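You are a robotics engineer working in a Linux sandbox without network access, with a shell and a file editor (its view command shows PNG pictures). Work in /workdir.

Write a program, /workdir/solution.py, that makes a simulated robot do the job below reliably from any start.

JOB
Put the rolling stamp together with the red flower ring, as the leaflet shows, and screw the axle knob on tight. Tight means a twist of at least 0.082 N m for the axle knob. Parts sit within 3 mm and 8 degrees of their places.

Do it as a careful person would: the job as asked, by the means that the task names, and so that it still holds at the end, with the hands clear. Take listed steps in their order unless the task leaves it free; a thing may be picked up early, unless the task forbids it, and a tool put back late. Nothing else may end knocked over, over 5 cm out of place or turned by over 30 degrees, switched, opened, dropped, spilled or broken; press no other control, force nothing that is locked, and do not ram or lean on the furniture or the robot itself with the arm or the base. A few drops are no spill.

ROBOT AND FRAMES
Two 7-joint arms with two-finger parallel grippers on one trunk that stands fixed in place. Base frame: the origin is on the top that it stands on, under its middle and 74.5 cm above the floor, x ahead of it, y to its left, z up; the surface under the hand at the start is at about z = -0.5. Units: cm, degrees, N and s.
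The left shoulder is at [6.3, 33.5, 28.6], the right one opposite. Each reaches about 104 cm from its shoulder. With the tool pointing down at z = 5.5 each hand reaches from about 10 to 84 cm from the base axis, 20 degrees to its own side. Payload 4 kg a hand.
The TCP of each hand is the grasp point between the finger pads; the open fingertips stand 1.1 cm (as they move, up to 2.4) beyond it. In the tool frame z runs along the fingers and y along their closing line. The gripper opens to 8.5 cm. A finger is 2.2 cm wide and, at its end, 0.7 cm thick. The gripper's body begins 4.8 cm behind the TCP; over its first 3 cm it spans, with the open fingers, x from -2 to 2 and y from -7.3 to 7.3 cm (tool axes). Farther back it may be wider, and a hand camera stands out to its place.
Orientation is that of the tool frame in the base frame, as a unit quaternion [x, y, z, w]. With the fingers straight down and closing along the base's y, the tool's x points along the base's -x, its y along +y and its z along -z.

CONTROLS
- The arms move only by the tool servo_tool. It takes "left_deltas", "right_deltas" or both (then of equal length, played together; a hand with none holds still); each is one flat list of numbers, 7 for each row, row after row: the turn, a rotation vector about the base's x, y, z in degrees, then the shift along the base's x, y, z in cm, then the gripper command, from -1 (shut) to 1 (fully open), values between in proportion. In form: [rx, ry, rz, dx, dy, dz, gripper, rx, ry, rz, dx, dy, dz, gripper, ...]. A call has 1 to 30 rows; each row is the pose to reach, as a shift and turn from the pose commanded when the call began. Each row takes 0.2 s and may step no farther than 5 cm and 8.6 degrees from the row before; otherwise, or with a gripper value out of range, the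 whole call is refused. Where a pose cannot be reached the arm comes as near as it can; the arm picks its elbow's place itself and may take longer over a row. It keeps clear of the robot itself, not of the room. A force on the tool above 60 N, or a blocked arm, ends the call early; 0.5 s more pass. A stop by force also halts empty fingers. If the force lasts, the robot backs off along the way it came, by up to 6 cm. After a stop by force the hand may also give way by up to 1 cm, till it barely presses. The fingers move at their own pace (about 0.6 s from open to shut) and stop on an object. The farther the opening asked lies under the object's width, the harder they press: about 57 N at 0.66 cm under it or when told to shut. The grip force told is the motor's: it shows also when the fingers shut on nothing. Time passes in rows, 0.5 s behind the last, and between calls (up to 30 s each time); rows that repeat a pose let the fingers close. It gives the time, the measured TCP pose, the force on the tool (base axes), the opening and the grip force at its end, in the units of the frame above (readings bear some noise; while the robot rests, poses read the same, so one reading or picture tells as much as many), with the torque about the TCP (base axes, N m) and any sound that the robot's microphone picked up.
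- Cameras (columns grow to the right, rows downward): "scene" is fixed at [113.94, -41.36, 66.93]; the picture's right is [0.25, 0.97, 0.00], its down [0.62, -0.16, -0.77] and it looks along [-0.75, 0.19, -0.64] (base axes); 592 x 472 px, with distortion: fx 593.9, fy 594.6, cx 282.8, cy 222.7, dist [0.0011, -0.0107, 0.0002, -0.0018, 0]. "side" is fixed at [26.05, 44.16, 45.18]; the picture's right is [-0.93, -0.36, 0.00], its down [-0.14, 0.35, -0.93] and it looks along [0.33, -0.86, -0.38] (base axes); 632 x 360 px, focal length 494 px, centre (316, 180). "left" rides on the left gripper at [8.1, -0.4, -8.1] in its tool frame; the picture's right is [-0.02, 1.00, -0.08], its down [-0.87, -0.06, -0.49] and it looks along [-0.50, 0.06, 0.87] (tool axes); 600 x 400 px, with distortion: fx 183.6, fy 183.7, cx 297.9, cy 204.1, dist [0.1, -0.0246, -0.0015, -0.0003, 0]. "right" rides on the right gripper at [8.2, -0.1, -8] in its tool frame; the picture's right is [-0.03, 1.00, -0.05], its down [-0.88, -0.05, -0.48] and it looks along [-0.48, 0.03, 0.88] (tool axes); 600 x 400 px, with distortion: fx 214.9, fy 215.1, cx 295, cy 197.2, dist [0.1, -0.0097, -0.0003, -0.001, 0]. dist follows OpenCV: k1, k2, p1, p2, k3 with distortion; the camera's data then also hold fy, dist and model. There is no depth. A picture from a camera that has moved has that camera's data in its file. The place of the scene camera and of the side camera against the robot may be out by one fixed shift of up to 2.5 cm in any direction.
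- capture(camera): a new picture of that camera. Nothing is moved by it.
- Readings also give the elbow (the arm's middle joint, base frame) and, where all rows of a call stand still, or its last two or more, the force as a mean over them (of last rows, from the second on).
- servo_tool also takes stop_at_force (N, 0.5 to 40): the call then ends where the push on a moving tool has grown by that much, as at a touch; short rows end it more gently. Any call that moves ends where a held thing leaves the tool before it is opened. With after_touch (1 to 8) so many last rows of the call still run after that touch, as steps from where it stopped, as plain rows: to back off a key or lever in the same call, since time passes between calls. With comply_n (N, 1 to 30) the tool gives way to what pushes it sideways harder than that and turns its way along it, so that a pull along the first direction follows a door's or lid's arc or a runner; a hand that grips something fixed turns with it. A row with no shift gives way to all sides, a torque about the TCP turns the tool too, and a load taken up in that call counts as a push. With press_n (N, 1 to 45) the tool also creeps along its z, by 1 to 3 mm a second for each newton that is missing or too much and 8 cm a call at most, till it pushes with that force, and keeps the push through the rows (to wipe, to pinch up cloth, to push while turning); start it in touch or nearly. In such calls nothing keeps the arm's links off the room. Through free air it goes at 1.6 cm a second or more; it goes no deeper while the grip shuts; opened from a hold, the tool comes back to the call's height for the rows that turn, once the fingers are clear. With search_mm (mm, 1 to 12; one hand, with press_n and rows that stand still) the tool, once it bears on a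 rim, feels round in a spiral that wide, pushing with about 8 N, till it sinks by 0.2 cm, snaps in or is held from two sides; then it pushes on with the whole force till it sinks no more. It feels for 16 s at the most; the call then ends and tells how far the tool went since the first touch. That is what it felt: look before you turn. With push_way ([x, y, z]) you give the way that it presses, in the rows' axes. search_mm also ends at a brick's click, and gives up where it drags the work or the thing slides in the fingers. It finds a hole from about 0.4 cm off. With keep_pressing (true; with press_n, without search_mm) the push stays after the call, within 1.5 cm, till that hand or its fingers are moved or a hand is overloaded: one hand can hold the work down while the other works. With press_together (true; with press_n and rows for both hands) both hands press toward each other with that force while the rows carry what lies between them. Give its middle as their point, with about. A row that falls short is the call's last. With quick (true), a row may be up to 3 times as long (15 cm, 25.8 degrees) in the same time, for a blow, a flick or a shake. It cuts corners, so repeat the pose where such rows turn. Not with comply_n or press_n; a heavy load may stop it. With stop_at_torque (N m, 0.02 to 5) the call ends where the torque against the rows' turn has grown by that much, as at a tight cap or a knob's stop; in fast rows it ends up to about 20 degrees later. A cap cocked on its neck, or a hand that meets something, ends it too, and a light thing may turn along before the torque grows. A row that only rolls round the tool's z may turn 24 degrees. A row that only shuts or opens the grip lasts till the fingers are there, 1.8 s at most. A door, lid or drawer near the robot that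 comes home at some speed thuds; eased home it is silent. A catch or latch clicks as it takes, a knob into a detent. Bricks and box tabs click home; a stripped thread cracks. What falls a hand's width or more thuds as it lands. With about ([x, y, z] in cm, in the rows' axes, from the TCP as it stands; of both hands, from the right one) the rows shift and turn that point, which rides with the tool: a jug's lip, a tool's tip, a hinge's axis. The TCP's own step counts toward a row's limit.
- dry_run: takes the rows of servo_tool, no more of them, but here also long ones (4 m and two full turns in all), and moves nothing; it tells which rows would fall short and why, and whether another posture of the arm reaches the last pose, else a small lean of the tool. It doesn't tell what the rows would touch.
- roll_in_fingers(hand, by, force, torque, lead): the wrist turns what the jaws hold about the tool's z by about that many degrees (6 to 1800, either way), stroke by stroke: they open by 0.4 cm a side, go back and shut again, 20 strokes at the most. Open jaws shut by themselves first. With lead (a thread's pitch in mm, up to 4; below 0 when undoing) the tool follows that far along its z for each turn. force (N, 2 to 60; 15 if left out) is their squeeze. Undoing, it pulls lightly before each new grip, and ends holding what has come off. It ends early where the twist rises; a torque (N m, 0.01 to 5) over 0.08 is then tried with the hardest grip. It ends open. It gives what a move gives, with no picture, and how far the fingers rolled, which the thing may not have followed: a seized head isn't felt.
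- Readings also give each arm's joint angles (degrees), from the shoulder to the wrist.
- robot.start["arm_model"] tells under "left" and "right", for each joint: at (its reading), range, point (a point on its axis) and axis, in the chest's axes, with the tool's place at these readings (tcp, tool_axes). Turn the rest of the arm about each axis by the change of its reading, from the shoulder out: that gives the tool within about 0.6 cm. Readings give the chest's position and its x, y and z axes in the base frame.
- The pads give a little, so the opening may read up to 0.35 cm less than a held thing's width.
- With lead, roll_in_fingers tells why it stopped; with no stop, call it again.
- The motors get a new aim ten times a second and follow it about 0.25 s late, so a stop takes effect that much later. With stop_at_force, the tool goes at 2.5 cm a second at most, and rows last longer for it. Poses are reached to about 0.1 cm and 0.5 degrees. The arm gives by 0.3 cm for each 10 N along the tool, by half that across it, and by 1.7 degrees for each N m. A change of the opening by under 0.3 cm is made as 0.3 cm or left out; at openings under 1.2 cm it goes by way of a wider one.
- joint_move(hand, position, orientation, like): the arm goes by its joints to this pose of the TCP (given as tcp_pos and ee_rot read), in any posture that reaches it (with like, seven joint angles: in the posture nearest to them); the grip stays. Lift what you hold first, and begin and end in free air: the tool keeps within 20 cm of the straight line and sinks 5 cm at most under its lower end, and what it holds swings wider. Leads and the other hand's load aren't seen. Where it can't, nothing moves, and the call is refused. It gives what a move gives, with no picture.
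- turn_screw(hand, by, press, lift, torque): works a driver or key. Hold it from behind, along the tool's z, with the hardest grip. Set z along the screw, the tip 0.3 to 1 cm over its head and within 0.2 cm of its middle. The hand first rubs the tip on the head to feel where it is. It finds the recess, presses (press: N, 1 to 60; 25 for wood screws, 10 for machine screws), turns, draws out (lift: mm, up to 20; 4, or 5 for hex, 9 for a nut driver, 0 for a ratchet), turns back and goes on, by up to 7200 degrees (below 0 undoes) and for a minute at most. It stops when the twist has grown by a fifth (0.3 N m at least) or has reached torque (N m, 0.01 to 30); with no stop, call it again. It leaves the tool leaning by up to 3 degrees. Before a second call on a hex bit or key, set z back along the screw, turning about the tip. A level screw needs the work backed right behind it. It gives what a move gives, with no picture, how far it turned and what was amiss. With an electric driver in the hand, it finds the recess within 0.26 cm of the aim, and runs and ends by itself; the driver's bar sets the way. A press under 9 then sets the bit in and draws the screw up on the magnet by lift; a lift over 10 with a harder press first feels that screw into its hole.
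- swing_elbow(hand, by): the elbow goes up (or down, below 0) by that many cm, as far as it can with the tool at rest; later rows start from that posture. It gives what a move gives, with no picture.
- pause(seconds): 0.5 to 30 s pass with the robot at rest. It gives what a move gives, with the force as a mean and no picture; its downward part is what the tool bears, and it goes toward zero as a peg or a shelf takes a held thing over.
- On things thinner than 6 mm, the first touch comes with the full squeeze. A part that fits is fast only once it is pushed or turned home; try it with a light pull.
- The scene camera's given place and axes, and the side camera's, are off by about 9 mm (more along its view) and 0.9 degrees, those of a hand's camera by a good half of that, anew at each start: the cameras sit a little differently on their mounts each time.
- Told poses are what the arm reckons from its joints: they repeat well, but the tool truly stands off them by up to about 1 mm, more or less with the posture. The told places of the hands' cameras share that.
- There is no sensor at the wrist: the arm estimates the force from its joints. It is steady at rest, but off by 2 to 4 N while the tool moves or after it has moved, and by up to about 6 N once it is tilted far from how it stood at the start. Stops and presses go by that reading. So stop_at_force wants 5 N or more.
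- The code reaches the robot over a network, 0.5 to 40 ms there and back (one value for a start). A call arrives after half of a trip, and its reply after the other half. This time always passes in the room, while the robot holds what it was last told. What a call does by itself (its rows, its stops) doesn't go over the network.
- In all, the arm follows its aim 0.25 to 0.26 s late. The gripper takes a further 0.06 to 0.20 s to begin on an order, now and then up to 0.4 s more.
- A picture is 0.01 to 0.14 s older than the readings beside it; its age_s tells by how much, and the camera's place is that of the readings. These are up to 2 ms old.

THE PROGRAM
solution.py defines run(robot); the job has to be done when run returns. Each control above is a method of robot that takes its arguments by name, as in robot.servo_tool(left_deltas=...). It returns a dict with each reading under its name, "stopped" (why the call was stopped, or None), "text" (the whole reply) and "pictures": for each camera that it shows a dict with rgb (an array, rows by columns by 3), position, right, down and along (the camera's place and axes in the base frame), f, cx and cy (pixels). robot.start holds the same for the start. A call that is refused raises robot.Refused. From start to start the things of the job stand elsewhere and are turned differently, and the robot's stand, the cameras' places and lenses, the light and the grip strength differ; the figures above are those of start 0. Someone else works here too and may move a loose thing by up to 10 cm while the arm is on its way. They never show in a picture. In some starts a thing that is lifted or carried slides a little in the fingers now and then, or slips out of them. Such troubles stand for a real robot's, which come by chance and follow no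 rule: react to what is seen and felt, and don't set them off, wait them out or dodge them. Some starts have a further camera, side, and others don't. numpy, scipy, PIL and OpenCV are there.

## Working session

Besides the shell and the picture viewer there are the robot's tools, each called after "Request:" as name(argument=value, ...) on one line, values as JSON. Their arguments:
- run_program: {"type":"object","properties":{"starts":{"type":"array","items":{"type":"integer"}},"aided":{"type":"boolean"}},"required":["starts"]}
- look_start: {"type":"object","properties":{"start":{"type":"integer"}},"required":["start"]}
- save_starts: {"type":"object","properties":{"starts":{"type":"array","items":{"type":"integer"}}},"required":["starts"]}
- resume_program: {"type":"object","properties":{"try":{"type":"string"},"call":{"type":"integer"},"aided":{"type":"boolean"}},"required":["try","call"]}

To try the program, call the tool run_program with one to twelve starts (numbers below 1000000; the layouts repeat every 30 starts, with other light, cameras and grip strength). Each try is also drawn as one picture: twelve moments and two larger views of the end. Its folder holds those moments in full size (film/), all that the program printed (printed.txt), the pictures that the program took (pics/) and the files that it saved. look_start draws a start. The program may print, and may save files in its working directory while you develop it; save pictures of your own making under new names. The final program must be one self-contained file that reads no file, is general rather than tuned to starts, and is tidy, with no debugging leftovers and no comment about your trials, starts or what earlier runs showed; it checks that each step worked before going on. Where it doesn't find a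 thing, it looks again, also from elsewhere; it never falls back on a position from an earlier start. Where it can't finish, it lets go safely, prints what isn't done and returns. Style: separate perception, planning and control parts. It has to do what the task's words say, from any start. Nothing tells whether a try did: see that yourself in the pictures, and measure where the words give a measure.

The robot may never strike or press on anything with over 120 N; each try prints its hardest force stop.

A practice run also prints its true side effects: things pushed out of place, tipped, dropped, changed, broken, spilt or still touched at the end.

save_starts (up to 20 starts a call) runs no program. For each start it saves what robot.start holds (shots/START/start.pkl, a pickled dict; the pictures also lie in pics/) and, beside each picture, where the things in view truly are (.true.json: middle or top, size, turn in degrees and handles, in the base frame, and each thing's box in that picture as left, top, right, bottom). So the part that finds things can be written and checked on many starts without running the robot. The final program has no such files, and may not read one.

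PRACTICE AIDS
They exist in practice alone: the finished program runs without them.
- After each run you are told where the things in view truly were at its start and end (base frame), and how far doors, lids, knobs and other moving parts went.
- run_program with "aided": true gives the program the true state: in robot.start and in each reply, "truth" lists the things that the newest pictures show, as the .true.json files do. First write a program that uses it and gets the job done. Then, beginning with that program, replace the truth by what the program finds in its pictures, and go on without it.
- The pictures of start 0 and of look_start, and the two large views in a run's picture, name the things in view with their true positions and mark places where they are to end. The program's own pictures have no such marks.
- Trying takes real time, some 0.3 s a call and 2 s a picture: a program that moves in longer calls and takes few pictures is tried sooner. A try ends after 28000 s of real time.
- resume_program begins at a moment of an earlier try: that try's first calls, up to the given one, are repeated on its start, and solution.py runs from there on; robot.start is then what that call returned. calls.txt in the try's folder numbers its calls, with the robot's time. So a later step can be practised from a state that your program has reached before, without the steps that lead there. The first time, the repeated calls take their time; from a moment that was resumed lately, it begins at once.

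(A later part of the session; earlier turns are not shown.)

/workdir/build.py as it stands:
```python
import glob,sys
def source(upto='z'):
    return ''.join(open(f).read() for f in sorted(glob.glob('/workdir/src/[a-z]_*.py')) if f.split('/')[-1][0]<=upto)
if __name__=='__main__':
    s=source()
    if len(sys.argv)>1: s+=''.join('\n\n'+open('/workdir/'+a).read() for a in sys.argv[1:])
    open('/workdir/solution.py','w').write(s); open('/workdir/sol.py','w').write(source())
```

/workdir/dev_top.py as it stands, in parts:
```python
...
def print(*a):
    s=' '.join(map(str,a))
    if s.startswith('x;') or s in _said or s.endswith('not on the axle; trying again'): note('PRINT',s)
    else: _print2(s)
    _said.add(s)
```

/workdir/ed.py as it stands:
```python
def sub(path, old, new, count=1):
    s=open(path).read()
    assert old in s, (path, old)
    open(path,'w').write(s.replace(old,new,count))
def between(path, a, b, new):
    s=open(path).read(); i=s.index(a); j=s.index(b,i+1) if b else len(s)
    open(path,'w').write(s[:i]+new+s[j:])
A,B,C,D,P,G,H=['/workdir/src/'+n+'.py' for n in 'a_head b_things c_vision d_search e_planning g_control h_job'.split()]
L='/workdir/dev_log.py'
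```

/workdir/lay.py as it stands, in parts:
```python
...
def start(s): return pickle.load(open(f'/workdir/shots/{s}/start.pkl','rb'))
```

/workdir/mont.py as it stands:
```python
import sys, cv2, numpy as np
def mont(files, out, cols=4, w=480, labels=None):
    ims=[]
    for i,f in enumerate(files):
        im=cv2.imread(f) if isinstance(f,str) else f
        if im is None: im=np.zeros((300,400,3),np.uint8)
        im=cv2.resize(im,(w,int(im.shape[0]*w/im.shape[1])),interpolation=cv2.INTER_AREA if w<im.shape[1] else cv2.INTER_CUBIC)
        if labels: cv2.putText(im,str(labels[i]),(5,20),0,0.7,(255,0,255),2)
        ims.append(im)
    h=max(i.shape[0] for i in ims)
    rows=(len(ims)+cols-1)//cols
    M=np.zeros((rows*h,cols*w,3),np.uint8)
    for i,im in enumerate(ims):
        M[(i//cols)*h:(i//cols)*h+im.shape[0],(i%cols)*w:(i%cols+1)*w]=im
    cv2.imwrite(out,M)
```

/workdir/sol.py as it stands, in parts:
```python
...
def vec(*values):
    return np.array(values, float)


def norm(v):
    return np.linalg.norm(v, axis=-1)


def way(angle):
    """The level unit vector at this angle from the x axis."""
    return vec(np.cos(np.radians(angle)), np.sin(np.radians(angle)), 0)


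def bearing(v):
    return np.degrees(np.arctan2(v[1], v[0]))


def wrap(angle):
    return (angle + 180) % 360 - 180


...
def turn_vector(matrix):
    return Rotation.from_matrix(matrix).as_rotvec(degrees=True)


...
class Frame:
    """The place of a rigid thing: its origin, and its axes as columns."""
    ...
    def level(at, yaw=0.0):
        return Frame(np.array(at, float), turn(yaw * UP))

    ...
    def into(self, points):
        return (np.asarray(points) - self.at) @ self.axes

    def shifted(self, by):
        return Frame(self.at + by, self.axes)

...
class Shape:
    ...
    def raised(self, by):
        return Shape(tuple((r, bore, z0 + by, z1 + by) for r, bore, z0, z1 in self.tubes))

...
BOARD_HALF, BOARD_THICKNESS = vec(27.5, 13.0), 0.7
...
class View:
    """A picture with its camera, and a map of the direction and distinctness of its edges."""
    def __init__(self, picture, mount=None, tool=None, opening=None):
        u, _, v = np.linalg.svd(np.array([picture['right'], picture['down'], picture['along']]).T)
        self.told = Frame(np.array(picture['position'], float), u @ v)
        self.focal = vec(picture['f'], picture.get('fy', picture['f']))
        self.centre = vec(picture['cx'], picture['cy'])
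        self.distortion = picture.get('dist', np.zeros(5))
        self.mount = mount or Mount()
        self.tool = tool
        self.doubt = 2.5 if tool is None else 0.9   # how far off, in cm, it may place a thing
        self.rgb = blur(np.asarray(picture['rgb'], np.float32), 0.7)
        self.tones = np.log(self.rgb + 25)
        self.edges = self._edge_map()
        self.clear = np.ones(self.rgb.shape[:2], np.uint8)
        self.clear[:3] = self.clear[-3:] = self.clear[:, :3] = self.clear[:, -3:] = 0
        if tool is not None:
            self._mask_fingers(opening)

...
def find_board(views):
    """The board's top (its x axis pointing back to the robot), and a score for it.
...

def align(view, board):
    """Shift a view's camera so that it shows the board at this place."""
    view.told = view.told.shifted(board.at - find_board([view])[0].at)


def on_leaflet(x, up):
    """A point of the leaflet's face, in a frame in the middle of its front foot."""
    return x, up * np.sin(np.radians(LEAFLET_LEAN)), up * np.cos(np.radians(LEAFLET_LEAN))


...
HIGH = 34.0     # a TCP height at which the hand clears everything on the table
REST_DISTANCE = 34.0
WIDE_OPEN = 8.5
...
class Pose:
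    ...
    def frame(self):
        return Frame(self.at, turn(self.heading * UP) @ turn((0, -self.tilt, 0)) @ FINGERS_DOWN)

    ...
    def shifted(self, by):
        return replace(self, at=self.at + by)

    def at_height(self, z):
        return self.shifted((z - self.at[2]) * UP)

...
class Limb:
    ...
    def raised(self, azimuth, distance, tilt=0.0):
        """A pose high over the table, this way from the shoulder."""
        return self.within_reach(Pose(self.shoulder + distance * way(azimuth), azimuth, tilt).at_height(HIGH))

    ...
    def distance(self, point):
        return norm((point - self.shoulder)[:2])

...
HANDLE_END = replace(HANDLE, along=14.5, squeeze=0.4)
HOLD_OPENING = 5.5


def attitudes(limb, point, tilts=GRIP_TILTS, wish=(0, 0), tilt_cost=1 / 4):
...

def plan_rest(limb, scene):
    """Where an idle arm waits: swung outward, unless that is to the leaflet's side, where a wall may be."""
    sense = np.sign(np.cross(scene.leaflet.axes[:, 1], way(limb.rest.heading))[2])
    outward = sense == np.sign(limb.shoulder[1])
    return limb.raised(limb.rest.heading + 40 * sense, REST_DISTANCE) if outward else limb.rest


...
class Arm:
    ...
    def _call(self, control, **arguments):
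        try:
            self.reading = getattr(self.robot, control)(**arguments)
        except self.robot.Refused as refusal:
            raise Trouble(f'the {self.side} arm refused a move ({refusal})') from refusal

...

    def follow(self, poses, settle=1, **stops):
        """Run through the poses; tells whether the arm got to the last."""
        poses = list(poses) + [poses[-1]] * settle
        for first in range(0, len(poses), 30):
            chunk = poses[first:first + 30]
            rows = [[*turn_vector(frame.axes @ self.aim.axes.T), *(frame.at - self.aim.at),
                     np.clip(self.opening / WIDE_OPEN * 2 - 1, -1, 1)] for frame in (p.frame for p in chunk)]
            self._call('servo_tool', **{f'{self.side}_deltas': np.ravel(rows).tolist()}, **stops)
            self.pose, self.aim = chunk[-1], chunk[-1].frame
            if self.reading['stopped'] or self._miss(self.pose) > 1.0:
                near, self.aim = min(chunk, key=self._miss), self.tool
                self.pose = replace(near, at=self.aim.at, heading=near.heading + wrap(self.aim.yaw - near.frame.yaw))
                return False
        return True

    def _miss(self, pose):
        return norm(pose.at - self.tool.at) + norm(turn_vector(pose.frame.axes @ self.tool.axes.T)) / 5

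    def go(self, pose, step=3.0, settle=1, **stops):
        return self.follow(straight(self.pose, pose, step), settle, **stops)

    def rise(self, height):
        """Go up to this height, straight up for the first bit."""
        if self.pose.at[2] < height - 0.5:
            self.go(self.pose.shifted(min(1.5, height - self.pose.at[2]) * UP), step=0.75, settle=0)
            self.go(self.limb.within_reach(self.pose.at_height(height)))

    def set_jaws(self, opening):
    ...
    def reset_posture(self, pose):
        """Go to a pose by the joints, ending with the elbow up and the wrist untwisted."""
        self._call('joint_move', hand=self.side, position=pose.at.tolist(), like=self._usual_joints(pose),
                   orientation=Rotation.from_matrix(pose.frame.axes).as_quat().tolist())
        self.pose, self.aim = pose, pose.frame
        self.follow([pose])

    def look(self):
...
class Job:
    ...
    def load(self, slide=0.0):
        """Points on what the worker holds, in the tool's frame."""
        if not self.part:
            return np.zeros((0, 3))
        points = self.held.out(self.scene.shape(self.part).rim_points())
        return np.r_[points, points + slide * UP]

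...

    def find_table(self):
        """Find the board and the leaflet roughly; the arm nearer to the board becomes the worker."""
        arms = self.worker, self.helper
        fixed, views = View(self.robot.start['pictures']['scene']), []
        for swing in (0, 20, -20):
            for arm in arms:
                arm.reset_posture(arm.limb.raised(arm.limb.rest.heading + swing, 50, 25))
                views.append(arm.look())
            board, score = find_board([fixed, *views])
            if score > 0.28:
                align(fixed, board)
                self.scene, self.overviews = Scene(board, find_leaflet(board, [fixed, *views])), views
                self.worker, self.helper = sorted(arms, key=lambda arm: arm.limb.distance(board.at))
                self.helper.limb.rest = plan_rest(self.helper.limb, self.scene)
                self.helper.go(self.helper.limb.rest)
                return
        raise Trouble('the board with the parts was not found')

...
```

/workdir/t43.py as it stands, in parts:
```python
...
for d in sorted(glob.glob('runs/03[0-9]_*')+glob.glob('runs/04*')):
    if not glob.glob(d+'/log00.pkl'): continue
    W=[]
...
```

```bash
cd /workdir && export OMP_NUM_THREADS=1 && cat dbg.py | head -40; cat > t48.py <<'EOF'
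from show import *
import json,os
from PIL import Image
def pic(d,n):
    j=json.load(open(f'{d}/pics/000_{n}.json')); j['rgb']=np.array(Image.open(f'{d}/pics/000_{n}.png').convert('RGB')); return j
D={}
for d in sorted(glob.glob('runs/0[234]*_start*')):
    s=int(d.split('start')[-1])
    if glob.glob(d+'/log00.pkl') and open(d+'/calls.txt').readline().startswith('1 ') or d.endswith('046_start202'): D[s]=d
out={}
for s in sorted(D)[int(sys.argv[1])::2]:
    d=D[s]
    try:
        if s==202: B=Frame.level((61.1,-25.7,-0.3),144)
        else:
            L=pickle.load(open(d+'/log00.pkl','rb')); B=Frame(*[e for e in L if e.get('board')][-1]['board'])
        b,sc=find_board([View(pic(d,'scene'))])
    except Exception as e: print(s,'skip',repr(e)[:50]); continue
    H=[np.array(json.load(open(f'{d}/pics/000_{h}.json'))['position'])+(8.1,0,-8.1) for h in('left','right')]
    out[s]=(B.at,B.yaw,b.at,b.yaw,sc,H)
pickle.dump(out,open('o%s.pkl'%sys.argv[1],'wb'))
EOF
(python t48.py 0 > o0.txt 2>&1 & python t48.py 1 > o1.txt 2>&1; wait); cat o0.txt o1.txt; python - <<'EOF'
from sol import *
import pickle
O={**pickle.load(open('o0.pkl','rb')),**pickle.load(open('o1.pkl','rb'))}
np.set_printoptions(precision=2,suppress=True)
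R=[]
for s,(B,By,b,by,sc,H) in O.items():
    f=Frame.level(b,by); off=[]
    for h,sy in zip(H,(33.5,-33.5)):
        sh=vec(6.3,sy,0); az=bearing(h-sh); off+=[f.into(sh)[1],f.into(h)[1],f.into(sh+50*way(az))[1]]
    R.append([s,norm((B-b)[:2]),abs(wrap(By-by)),sc,*off])
R=np.array(R); print(len(R)); print(np.percentile(R,[0,2,10,50,90,98,100],axis=0)); print(R[np.argsort(-R[:,1])[:6]]); print(R[np.argsort(-abs(R[:,-1]))[:8]])
EOF
```

```text
import numpy as np, cv2, pickle
from sol import *
from mont import mont
def toolframe(r,h): return Frame(np.array(r[h+'_tcp_pos'],float),Rotation.from_quat(r[h+'_ee_rot']).as_matrix())
def mkview(e,mount):
    h=e['h']; return View(e['pic'],mount,toolframe(e['r'],h),e['r'][h+'_gripper_width'])
def draw(view,shape,place,half=55,k=4,mask=True):
    c=view.project(place.out(shape.height/2*UP)); 
    M=np.float32([[k,0,k*(half-c[0])],[0,k,k*(half-c[1])]])
    im=cv2.warpAffine(np.clip(view.rgb,0,255).astype(np.uint8)[...,::-1].copy(),M,(int(2*half*k),)*2,flags=cv2.INTER_CUBIC)
    im=(255*(im/255.)**0.7).astype(np.uint8)
    if mask:
        m=cv2.warpAffine(view.clear,M,(int(2*half*k),)*2); cs,_=cv2.findContours(m,cv2.RETR_LIST,cv2.CHAIN_APPROX_NONE); cv2.drawContours(im,cs,-1,(255,200,0),1)
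    p,n=Outline.of(shape,place,view).seen(place,view)
    for q in (p-c+half)*k: cv2.circle(im,(int(q[0]*4),int(q[1]*4)),4,(0,255,0),-1,cv2.LINE_AA,2)
    return im
NAMES={'roller handle':HANDLE,'spacer':SPACER,'roller drum':DRUM,'flower ring':RING,'side disc':DISC,'axle knob':KNOB,'dot ring':SPARE_RING}
def truth_frames(T):
    out={}
    for n,t in T.items():
        at=vec(*t['centre'][:2],t['foot_top_z'][0])
        if n=='roller handle': at=at-7.65*way(t['yaw'])
        if n=='project board': at[2]=t['foot_top_z'][1]
        if 'leaflet' in n: at=at-9.65*way(t['yaw']+90)
        out[n]=Frame.level(at,t['yaw'])
    return out
def resid(shape,pl,v):
    o=Outline.of(shape,pl,v); p,n=o.seen(pl,v); f,w=find_edges(v,p,n,2.0); r=((f-p)*n).sum(1)
    return least_squares(lambda q:w*(n@q[:2]+q[2]-r),[0,0,0],loss='cauchy',f_scale=0.3).x
import glob
def logs(pat='01[345]_*'):
    for f in sorted(glob.glob(f'/workdir/runs/{pat}/log.pkl')):
        L=pickle.load(open(f,'rb'))
        if any(e['tag']=='survey' for e in L): yield f.split('/')[-2],L
100
[[  0.     0.33   0.     0.26 -23.8  -56.97 -59.34   6.14 -33.63 -35.83]
 [  1.98   0.55   0.05   0.27 -23.04 -45.36 -48.16  26.75   8.31   1.07]
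 [  9.9    1.21   0.1    0.3  -20.33 -36.15 -37.88  32.65  12.86   7.25]
 [107.5    2.24   0.58   0.36 -15.36 -18.61 -19.02  45.24  19.24  16.75]
 [159.1    4.5    1.54   0.42  -6.47  -6.62  -5.31  53.34  31.03  30.01]
 [167.02   7.01   2.29   0.44  -2.42  -0.47   2.19  58.17  38.31  37.9 ]
 [202.    72.47  86.33   0.45  -1.96   3.62   7.41  60.5   50.79  57.83]]
[[167.    72.47  86.33   0.26 -12.33 -56.97 -59.34   6.14 -33.63 -35.83]
 [ 78.     9.2    0.66   0.31 -23.8  -48.74 -50.54  43.04   4.93   5.76]
 [  6.     6.96   1.45   0.27 -11.94  -3.6   -2.7   42.26  27.48  27.55]
 [ 91.     6.05   0.06   0.34 -17.87 -11.42 -11.6   38.95  20.89  16.19]
 [138.     5.33   0.71   0.32 -21.51 -43.5  -47.06  45.32  10.86   9.39]
 [ 84.     4.89   0.21   0.35 -14.77 -15.96 -15.8   30.06  10.33   2.9 ]]
[[202.     1.3    2.     0.42 -19.57 -21.73 -21.49  35.98  50.79  57.83]
 [123.     4.59   0.5    0.28  -2.28  -8.2   -8.53  56.88  41.59  40.42]
 [  3.     2.45   0.53   0.42  -1.96 -10.79 -11.61  57.2   38.24  37.84]
 [ 93.     0.76   0.57   0.33  -3.75  -9.84 -10.25  55.41  37.55  37.02]
 [ 73.     1.99   0.86   0.37  -5.46  -3.06  -2.38  53.7   37.78  36.87]
 [126.     2.32   0.56   0.41  -7.79  -6.77  -6.61  45.    36.97  36.35]
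 [167.    72.47  86.33   0.26 -12.33 -56.97 -59.34   6.14 -33.63 -35.83]
 [103.     1.83   0.86   0.35  -6.16  -5.3   -5.19  52.99  36.79  35.76]]
```

```bash
cd /workdir && cat > e.py <<'EOF'
from ed import *
between(D, 'def align(view, board):', 'def on_leaflet', '''def align(view, shown, board):
    """Shift a view's camera so that the board comes to its place, if the view shows it near there."""
    if norm(board.at - shown.at) < BOARD_HALF[1]:
        view.told = view.told.shifted(board.at - shown.at)


''')
sub(P, 'def plan_rest(limb, scene):', '''def plan_overview(limb, azimuth, board):
    """A pose to see the table from, swung inward if it lies so far beside the board that a wall may be there."""
    poses = (limb.raised(azimuth - np.sign(limb.shoulder[1]) * swing, 50, 25) for swing in range(0, 61, 5))
    return min(poses, key=lambda pose: max(abs(board.into(pose.at)[1]), FREE_STRIP))


def plan_rest(limb, scene):''')
sub(P, 'HOLD_OPENING = 5.5\n', "HOLD_OPENING = 5.5\nFREE_STRIP = 35.0   # this far beside the board's middle the leaflet reaches, so there is no wall\n")
sub(H, '''    def find_table(self):''', '''    def draw_in(self, arm, board):
        """Lift a hand and bring it away from where a wall may be, before it turns."""
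        limb, high = arm.limb, arm.pose.at_height(HIGH)
        azimuth = plan_overview(limb, limb.rest.heading, board).heading
        limb.rest = limb.raised(azimuth, REST_DISTANCE)
        arm.go(high, settle=0)
        arm.go(replace(high, at=limb.raised(azimuth, limb.distance(high.at)).at))

    def find_table(self):''')
sub(H, '''        for swing in (0, 20, -20):
            for arm in arms:
                arm.reset_posture(arm.limb.raised(arm.limb.rest.heading + swing, 50, 25))
''', '''        guess, _ = find_board([fixed])
        for arm in arms:
            self.draw_in(arm, guess)
        for swing in (0, 20, -20):
            for arm in arms:
                arm.reset_posture(plan_overview(arm.limb, arm.limb.rest.heading + swing, guess))
''')
sub(H, 'align(fixed, board)', 'align(fixed, guess, board)')
between(G, '    def follow(self', '    def _miss', '''    def follow(self, poses, settle=1, **stops):
        """Run through the poses; tells whether the arm got to the last."""
        poses = list(poses) + [poses[-1]] * settle
        for first in range(0, len(poses), 30):
            chunk = poses[first:first + 30]
            self._call('servo_tool', **{f'{self.side}_deltas': self._rows(chunk)}, **stops)
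            if not self._arrived(chunk):
                return False
        return True

    def _rows(self, poses):
        """The rows for these poses; a hand that was stopped askew comes to the first in several."""
        moves = [np.r_[turn_vector(pose.frame.axes @ self.aim.axes.T), pose.at - self.aim.at] for pose in poses]
        lead_in = np.linspace(0, moves[0], int(norm(moves[0][:3]) / 8.55) + 2)[1:-1]
        jaws = np.clip(self.opening / WIDE_OPEN * 2 - 1, -1, 1)
        return [float(value) for move in (*lead_in, *moves) for value in (*move, jaws)]

    def _arrived(self, poses):
        """Note where a move through these poses has ended; tells whether that is at the last."""
        self.pose, self.aim = poses[-1], poses[-1].frame
        if self.reading['stopped'] or self._miss(self.pose) > 1.0:
            near, self.aim = min(poses, key=self._miss), self.tool
            self.pose = replace(near, at=self.aim.at, heading=near.heading + wrap(self.aim.yaw - near.frame.yaw))
            return False
        return True

''')
sub(G, '''        self.pose, self.aim = pose, pose.frame
        self.follow([pose])
''', '''        self._arrived([pose])
        self.follow([self.pose])
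''')
EOF
python e.py && python build.py dev_log.py && awk 'length>120 {print FILENAME": "FNR}' src/*.py; grep -h "reset_posture" runs/04[05]_*/trace.txt runs/039*/trace.txt | sed -E 's/.* w [0-9.]+ [0-9.]+//' | sort | uniq -c
```

```text
    144   
```

Request:
save_starts(starts=[300,308,310,311,320,321,322,324,330,338,340,350,351,352,354,360,368,370,381,382])

```text
shots/300: start.pkl, pics/000_scene.true.json, pics/000_right.true.json, pics/000_left.true.json, pics/000_side.true.json
shots/308: start.pkl, pics/000_scene.true.json, pics/000_right.true.json, pics/000_left.true.json, pics/000_side.true.json
shots/310: start.pkl, pics/000_scene.true.json, pics/000_right.true.json, pics/000_left.true.json, pics/000_side.true.json
shots/311: start.pkl, pics/000_scene.true.json, pics/000_right.true.json, pics/000_left.true.json, pics/000_side.true.json
shots/320: start.pkl, pics/000_scene.true.json, pics/000_right.true.json, pics/000_left.true.json, pics/000_side.true.json
shots/321: start.pkl, pics/000_scene.true.json, pics/000_right.true.json, pics/000_left.true.json, pics/000_side.true.json
shots/322: start.pkl, pics/000_scene.true.json, pics/000_right.true.json, pics/000_left.true.json, pics/000_side.true.json
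shots/324: start.pkl, pics/000_scene.true.json, pics/000_right.true.json, pics/000_left.true.json, pics/000_side.true.json
shots/330: start.pkl, pics/000_scene.true.json, pics/000_right.true.json, pics/000_left.true.json, pics/000_side.true.json
shots/338: start.pkl, pics/000_scene.true.json, pics/000_right.true.json, pics/000_left.true.json, pics/000_side.true.json
shots/340: start.pkl, pics/000_scene.true.json, pics/000_right.true.json, pics/000_left.true.json, pics/000_side.true.json
shots/350: start.pkl, pics/000_scene.true.json, pics/000_right.true.json, pics/000_left.true.json, pics/000_side.true.json
shots/351: start.pkl, pics/000_scene.true.json, pics/000_right.true.json, pics/000_left.true.json, pics/000_side.true.json
shots/352: start.pkl, pics/000_scene.true.json, pics/000_right.true.json, pics/000_left.true.json, pics/000_side.true.json
shots/354: start.pkl, pics/000_scene.true.json, pics/000_right.true.json, pics/000_left.true.json, pics/000_side.true.json
shots/360: start.pkl, pics/000_scene.true.json, pics/000_right.true.json, pics/000_left.true.json, pics/000_side.true.json
shots/368: start.pkl, pics/000_scene.true.json, pics/000_right.true.json, pics/000_left.true.json, pics/000_side.true.json
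shots/370: start.pkl, pics/000_scene.true.json, pics/000_right.true.json, pics/000_left.true.json, pics/000_side.true.json
shots/381: start.pkl, pics/000_scene.true.json, pics/000_right.true.json, pics/000_left.true.json, pics/000_side.true.json
shots/382: start.pkl, pics/000_scene.true.json, pics/000_right.true.json, pics/000_left.true.json, pics/000_side.true.json
```

Request:
save_starts(starts=[384,390,398,400,410,411,412,414,420,428,430,440,441,442,444,450,470,471,472,474])

```text
shots/384: start.pkl, pics/000_scene.true.json, pics/000_right.true.json, pics/000_left.true.json, pics/000_side.true.json
shots/390: start.pkl, pics/000_scene.true.json, pics/000_right.true.json, pics/000_left.true.json, pics/000_side.true.json
shots/398: start.pkl, pics/000_scene.true.json, pics/000_right.true.json, pics/000_left.true.json, pics/000_side.true.json
shots/400: start.pkl, pics/000_scene.true.json, pics/000_right.true.json, pics/000_left.true.json, pics/000_side.true.json
shots/410: start.pkl, pics/000_scene.true.json, pics/000_right.true.json, pics/000_left.true.json, pics/000_side.true.json
shots/411: start.pkl, pics/000_scene.true.json, pics/000_right.true.json, pics/000_left.true.json, pics/000_side.true.json
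shots/412: start.pkl, pics/000_scene.true.json, pics/000_right.true.json, pics/000_left.true.json, pics/000_side.true.json
shots/414: start.pkl, pics/000_scene.true.json, pics/000_right.true.json, pics/000_left.true.json, pics/000_side.true.json
shots/420: start.pkl, pics/000_scene.true.json, pics/000_right.true.json, pics/000_left.true.json, pics/000_side.true.json
shots/428: start.pkl, pics/000_scene.true.json, pics/000_right.true.json, pics/000_left.true.json, pics/000_side.true.json
shots/430: start.pkl, pics/000_scene.true.json, pics/000_right.true.json, pics/000_left.true.json, pics/000_side.true.json
shots/440: start.pkl, pics/000_scene.true.json, pics/000_right.true.json, pics/000_left.true.json, pics/000_side.true.json
shots/441: start.pkl, pics/000_scene.true.json, pics/000_right.true.json, pics/000_left.true.json, pics/000_side.true.json
shots/442: start.pkl, pics/000_scene.true.json, pics/000_right.true.json, pics/000_left.true.json, pics/000_side.true.json
shots/444: start.pkl, pics/000_scene.true.json, pics/000_right.true.json, pics/000_left.true.json, pics/000_side.true.json
shots/450: start.pkl, pics/000_scene.true.json, pics/000_right.true.json, pics/000_left.true.json, pics/000_side.true.json
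shots/470: start.pkl, pics/000_scene.true.json, pics/000_right.true.json, pics/000_left.true.json, pics/000_side.true.json
shots/471: start.pkl, pics/000_scene.true.json, pics/000_right.true.json, pics/000_left.true.json, pics/000_side.true.json
shots/472: start.pkl, pics/000_scene.true.json, pics/000_right.true.json, pics/000_left.true.json, pics/000_side.true.json
shots/474: start.pkl, pics/000_scene.true.json, pics/000_right.true.json, pics/000_left.true.json, pics/000_side.true.json
```

Request:
save_starts(starts=[303,304,306,313,314,317,319,323,325,333,334,336,343,344,347,353,363,366,373,374])

```text
shots/303: start.pkl, pics/000_scene.true.json, pics/000_right.true.json, pics/000_left.true.json, pics/000_side.true.json
shots/304: start.pkl, pics/000_scene.true.json, pics/000_right.true.json, pics/000_left.true.json, pics/000_side.true.json
shots/306: start.pkl, pics/000_scene.true.json, pics/000_right.true.json, pics/000_left.true.json, pics/000_side.true.json
shots/313: start.pkl, pics/000_scene.true.json, pics/000_right.true.json, pics/000_left.true.json, pics/000_side.true.json
shots/314: start.pkl, pics/000_scene.true.json, pics/000_right.true.json, pics/000_left.true.json, pics/000_side.true.json
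shots/317: start.pkl, pics/000_scene.true.json, pics/000_right.true.json, pics/000_left.true.json, pics/000_side.true.json
shots/319: start.pkl, pics/000_scene.true.json, pics/000_right.true.json, pics/000_left.true.json, pics/000_side.true.json
shots/323: start.pkl, pics/000_scene.true.json, pics/000_right.true.json, pics/000_left.true.json, pics/000_side.true.json
shots/325: start.pkl, pics/000_scene.true.json, pics/000_right.true.json, pics/000_left.true.json, pics/000_side.true.json
shots/333: start.pkl, pics/000_scene.true.json, pics/000_right.true.json, pics/000_left.true.json, pics/000_side.true.json
shots/334: start.pkl, pics/000_scene.true.json, pics/000_right.true.json, pics/000_left.true.json, pics/000_side.true.json
shots/336: start.pkl, pics/000_scene.true.json, pics/000_right.true.json, pics/000_left.true.json, pics/000_side.true.json
shots/343: start.pkl, pics/000_scene.true.json, pics/000_right.true.json, pics/000_left.true.json, pics/000_side.true.json
shots/344: start.pkl, pics/000_scene.true.json, pics/000_right.true.json, pics/000_left.true.json, pics/000_side.true.json
shots/347: start.pkl, pics/000_scene.true.json, pics/000_right.true.json, pics/000_left.true.json, pics/000_side.true.json
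shots/353: start.pkl, pics/000_scene.true.json, pics/000_right.true.json, pics/000_left.true.json, pics/000_side.true.json
shots/363: start.pkl, pics/000_scene.true.json, pics/000_right.true.json, pics/000_left.true.json, pics/000_side.true.json
start 366: the simulator could not run this start; take another
shots/373: start.pkl, pics/000_scene.true.json, pics/000_right.true.json, pics/000_left.true.json, pics/000_side.true.json
shots/374: start.pkl, pics/000_scene.true.json, pics/000_right.true.json, pics/000_left.true.json, pics/000_side.true.json
```

Request:
save_starts(starts=[480,500,501,502,504,510,530,531,532,534,540,560,561,562,564,570,590,591,592,594])

```text
shots/480: start.pkl, pics/000_scene.true.json, pics/000_right.true.json, pics/000_left.true.json, pics/000_side.true.json
shots/500: start.pkl, pics/000_scene.true.json, pics/000_right.true.json, pics/000_left.true.json, pics/000_side.true.json
shots/501: start.pkl, pics/000_scene.true.json, pics/000_right.true.json, pics/000_left.true.json, pics/000_side.true.json
shots/502: start.pkl, pics/000_scene.true.json, pics/000_right.true.json, pics/000_left.true.json, pics/000_side.true.json
shots/504: start.pkl, pics/000_scene.true.json, pics/000_right.true.json, pics/000_left.true.json, pics/000_side.true.json
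shots/510: start.pkl, pics/000_scene.true.json, pics/000_right.true.json, pics/000_left.true.json, pics/000_side.true.json
shots/530: start.pkl, pics/000_scene.true.json, pics/000_right.true.json, pics/000_left.true.json, pics/000_side.true.json
shots/531: start.pkl, pics/000_scene.true.json, pics/000_right.true.json, pics/000_left.true.json, pics/000_side.true.json
shots/532: start.pkl, pics/000_scene.true.json, pics/000_right.true.json, pics/000_left.true.json, pics/000_side.true.json
shots/534: start.pkl, pics/000_scene.true.json, pics/000_right.true.json, pics/000_left.true.json, pics/000_side.true.json
shots/540: start.pkl, pics/000_scene.true.json, pics/000_right.true.json, pics/000_left.true.json, pics/000_side.true.json
shots/560: start.pkl, pics/000_scene.true.json, pics/000_right.true.json, pics/000_left.true.json, pics/000_side.true.json
shots/561: start.pkl, pics/000_scene.true.json, pics/000_right.true.json, pics/000_left.true.json, pics/000_side.true.json
shots/562: start.pkl, pics/000_scene.true.json, pics/000_right.true.json, pics/000_left.true.json, pics/000_side.true.json
shots/564: start.pkl, pics/000_scene.true.json, pics/000_right.true.json, pics/000_left.true.json, pics/000_side.true.json
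shots/570: start.pkl, pics/000_scene.true.json, pics/000_right.true.json, pics/000_left.true.json, pics/000_side.true.json
shots/590: start.pkl, pics/000_scene.true.json, pics/000_right.true.json, pics/000_left.true.json, pics/000_side.true.json
shots/591: start.pkl, pics/000_scene.true.json, pics/000_right.true.json, pics/000_left.true.json, pics/000_side.true.json
shots/592: start.pkl, pics/000_scene.true.json, pics/000_right.true.json, pics/000_left.true.json, pics/000_side.true.json
shots/594: start.pkl, pics/000_scene.true.json, pics/000_right.true.json, pics/000_left.true.json, pics/000_side.true.json
```

```bash
cd /workdir && export OMP_NUM_THREADS=1 && cat > t49.py <<'EOF'
from sol import *
import pickle,glob,json
np.set_printoptions(precision=0,suppress=True,linewidth=150)
R=[]
for d in glob.glob('shots/*'):
    s=int(d[6:])
    if s<300: continue
    st=pickle.load(open(d+'/start.pkl','rb')); row=[s,s%30]
    for h,sy in(('left',33.5),('right',-33.5)):
        p=np.array(st[h+'_tcp_pos']); v=p-(6.3,sy,0); row+=[bearing(v),norm(v[:2]),p[2],st[h+'_elbow'][2],100*abs(st[h+'_ee_rot'][1])]
    R.append(row)
R=np.array(R); print(np.percentile(R,[0,5,50,95,100],axis=0)); print(R[np.argsort(R[:,7])[:9]]); print(R[np.argsort(R[:,8])[:3]]); print(R[np.argsort(R[:,3])[:3]])
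B=R[R[:,2]>-5]; print(B[np.argsort(B[:,7])[:3]])
EOF
python t49.py
```

```text
[[300.   0. -51.  11.  24.  57.   0. -67.  11.  23.  59.   0.]
 [308.   0. -48.  38.  26.  59. 100. -40.  32.  25.  61. 100.]
 [384.  20. -34.  51.  32.  65. 100. -15.  43.  30.  67. 100.]
 [572.  24.  33.  60.  36.  70. 100.  52.  50.  35.  70. 100.]
 [594.  25.  40.  62.  36.  70. 100.  53.  51.  36.  71. 100.]]
[[398.   8. -36.  59.  28.  59. 100. -67.  33.  30.  70. 100.]
 [400.  10. -31.  59.  26.  59. 100. -64.  33.  31.  71. 100.]
 [592.  22. -34.  58.  34.  61. 100. -60.  33.  28.  70. 100.]
 [564.  24. -37.  60.  28.  59. 100. -40.  46.  30.  68. 100.]
 [414.  24. -51.  50.  28.  66. 100. -40.  46.  30.  68. 100.]
 [384.  24. -39.  62.  32.  57. 100. -39.  46.  28.  67. 100.]
 [354.  24. -51.  49.  34.  67. 100. -32.  38.  31.  70. 100.]
 [534.  24. -51.  50.  25.  66. 100. -30.  48.  25.  65. 100.]
 [474.  24. -38.  61.  30.  59. 100. -30.  42.  27.  68. 100.]]
[[411.  21.  -4.  11.  24.  65.   0.   3.  11.  24.  66.   0.]
 [308.   8. -37.  50.  36.  67. 100.   7.  29.  36.  65. 100.]
 [370.  10. -30.  55.  30.  62. 100.   9.  30.  34.  65. 100.]]
[[411.  21.  -4.  11.  24.  65.   0.   3.  11.  24.  66.   0.]
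 [325.  25.  26.  34.  36.  70. 100.  51.  50.  35.  67. 100.]
 [323.  23.  30.  35.  36.  70. 100.  50.  49.  31.  67. 100.]]
[[411.  21.  -4.  11.  24.  65.   0.   3.  11.  24.  66.   0.]
 [334.   4.  33.  39.  30.  70. 100.  47.  46.  26.  67. 100.]
 [317.  17.  24.  40.  31.  69. 100.  47.  46.  27.  68. 100.]]
```

```bash
cd /workdir && python - <<'EOF'
import pickle,cv2,numpy as np
st=pickle.load(open('shots/411/start.pkl','rb')); print(st['text']); print(st['arm_model']['left']['range'], st['arm_model']['right']['range']); print(st['arm_model']['left']['point'][:2],st['arm_model']['right']['point'][:2])
from mont import mont
mont([cv2.imread(f'shots/411/pics/000_{n}.png') for n in('scene','side','left','right')],'v/a.png',2,620,['scene','side','left','right'])
EOF
```

```text
clock: 0.0
left_tcp_pos: [16.88, 32.85, 24.39]
left_ee_rot: [1.0, 0.002, 0.023, 0.002]
left_force: [0.0, 0.0, 0.0]
left_torque: [0.0, 0.0, 0.0]
left_gripper_width: 8.51
left_gripper_force: 0.0
left_joint angles: [-0.1, -28.8, 0.1, 137.6, -0.1, 68.6, 0.0]
left_elbow: [-14.29, 33.5, 65.49]
right_tcp_pos: [16.87, -32.86, 24.38]
right_ee_rot: [1.0, 0.0, 0.019, 0.0]
right_force: [0.0, 0.0, 0.0]
right_torque: [0.0, 0.0, 0.0]
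right_gripper_width: 8.51
right_gripper_force: 0.0
right_joint angles: [0.0, -28.4, 0.0, 137.5, 0.0, 68.7, 0.0]
right_elbow: [-14.0, -33.59, 65.59]
chest position: [-0.01, 0.01, 28.59]
chest axes: [[1.0, 0.0, 0.0], [0.0, 1.0, 0.0], [0.0, 0.0, 1.0]]
[[-175.0, 175.0], [-126.0, 126.0], [-175.0, 175.0], [2.0, 145.0], [-175.0, 175.0], [-117.0, 117.0], [-175.0, 175.0]] [[-175.0, 175.0], [-126.0, 126.0], [-175.0, 175.0], [2.0, 145.0], [-175.0, 175.0], [-117.0, 117.0], [-175.0, 175.0]]
[[6.0, 33.0, -12.83], [6.0, 33.54, 0.0]] [[6.0, -33.0, -12.83], [6.0, -33.54, 0.0]]
```

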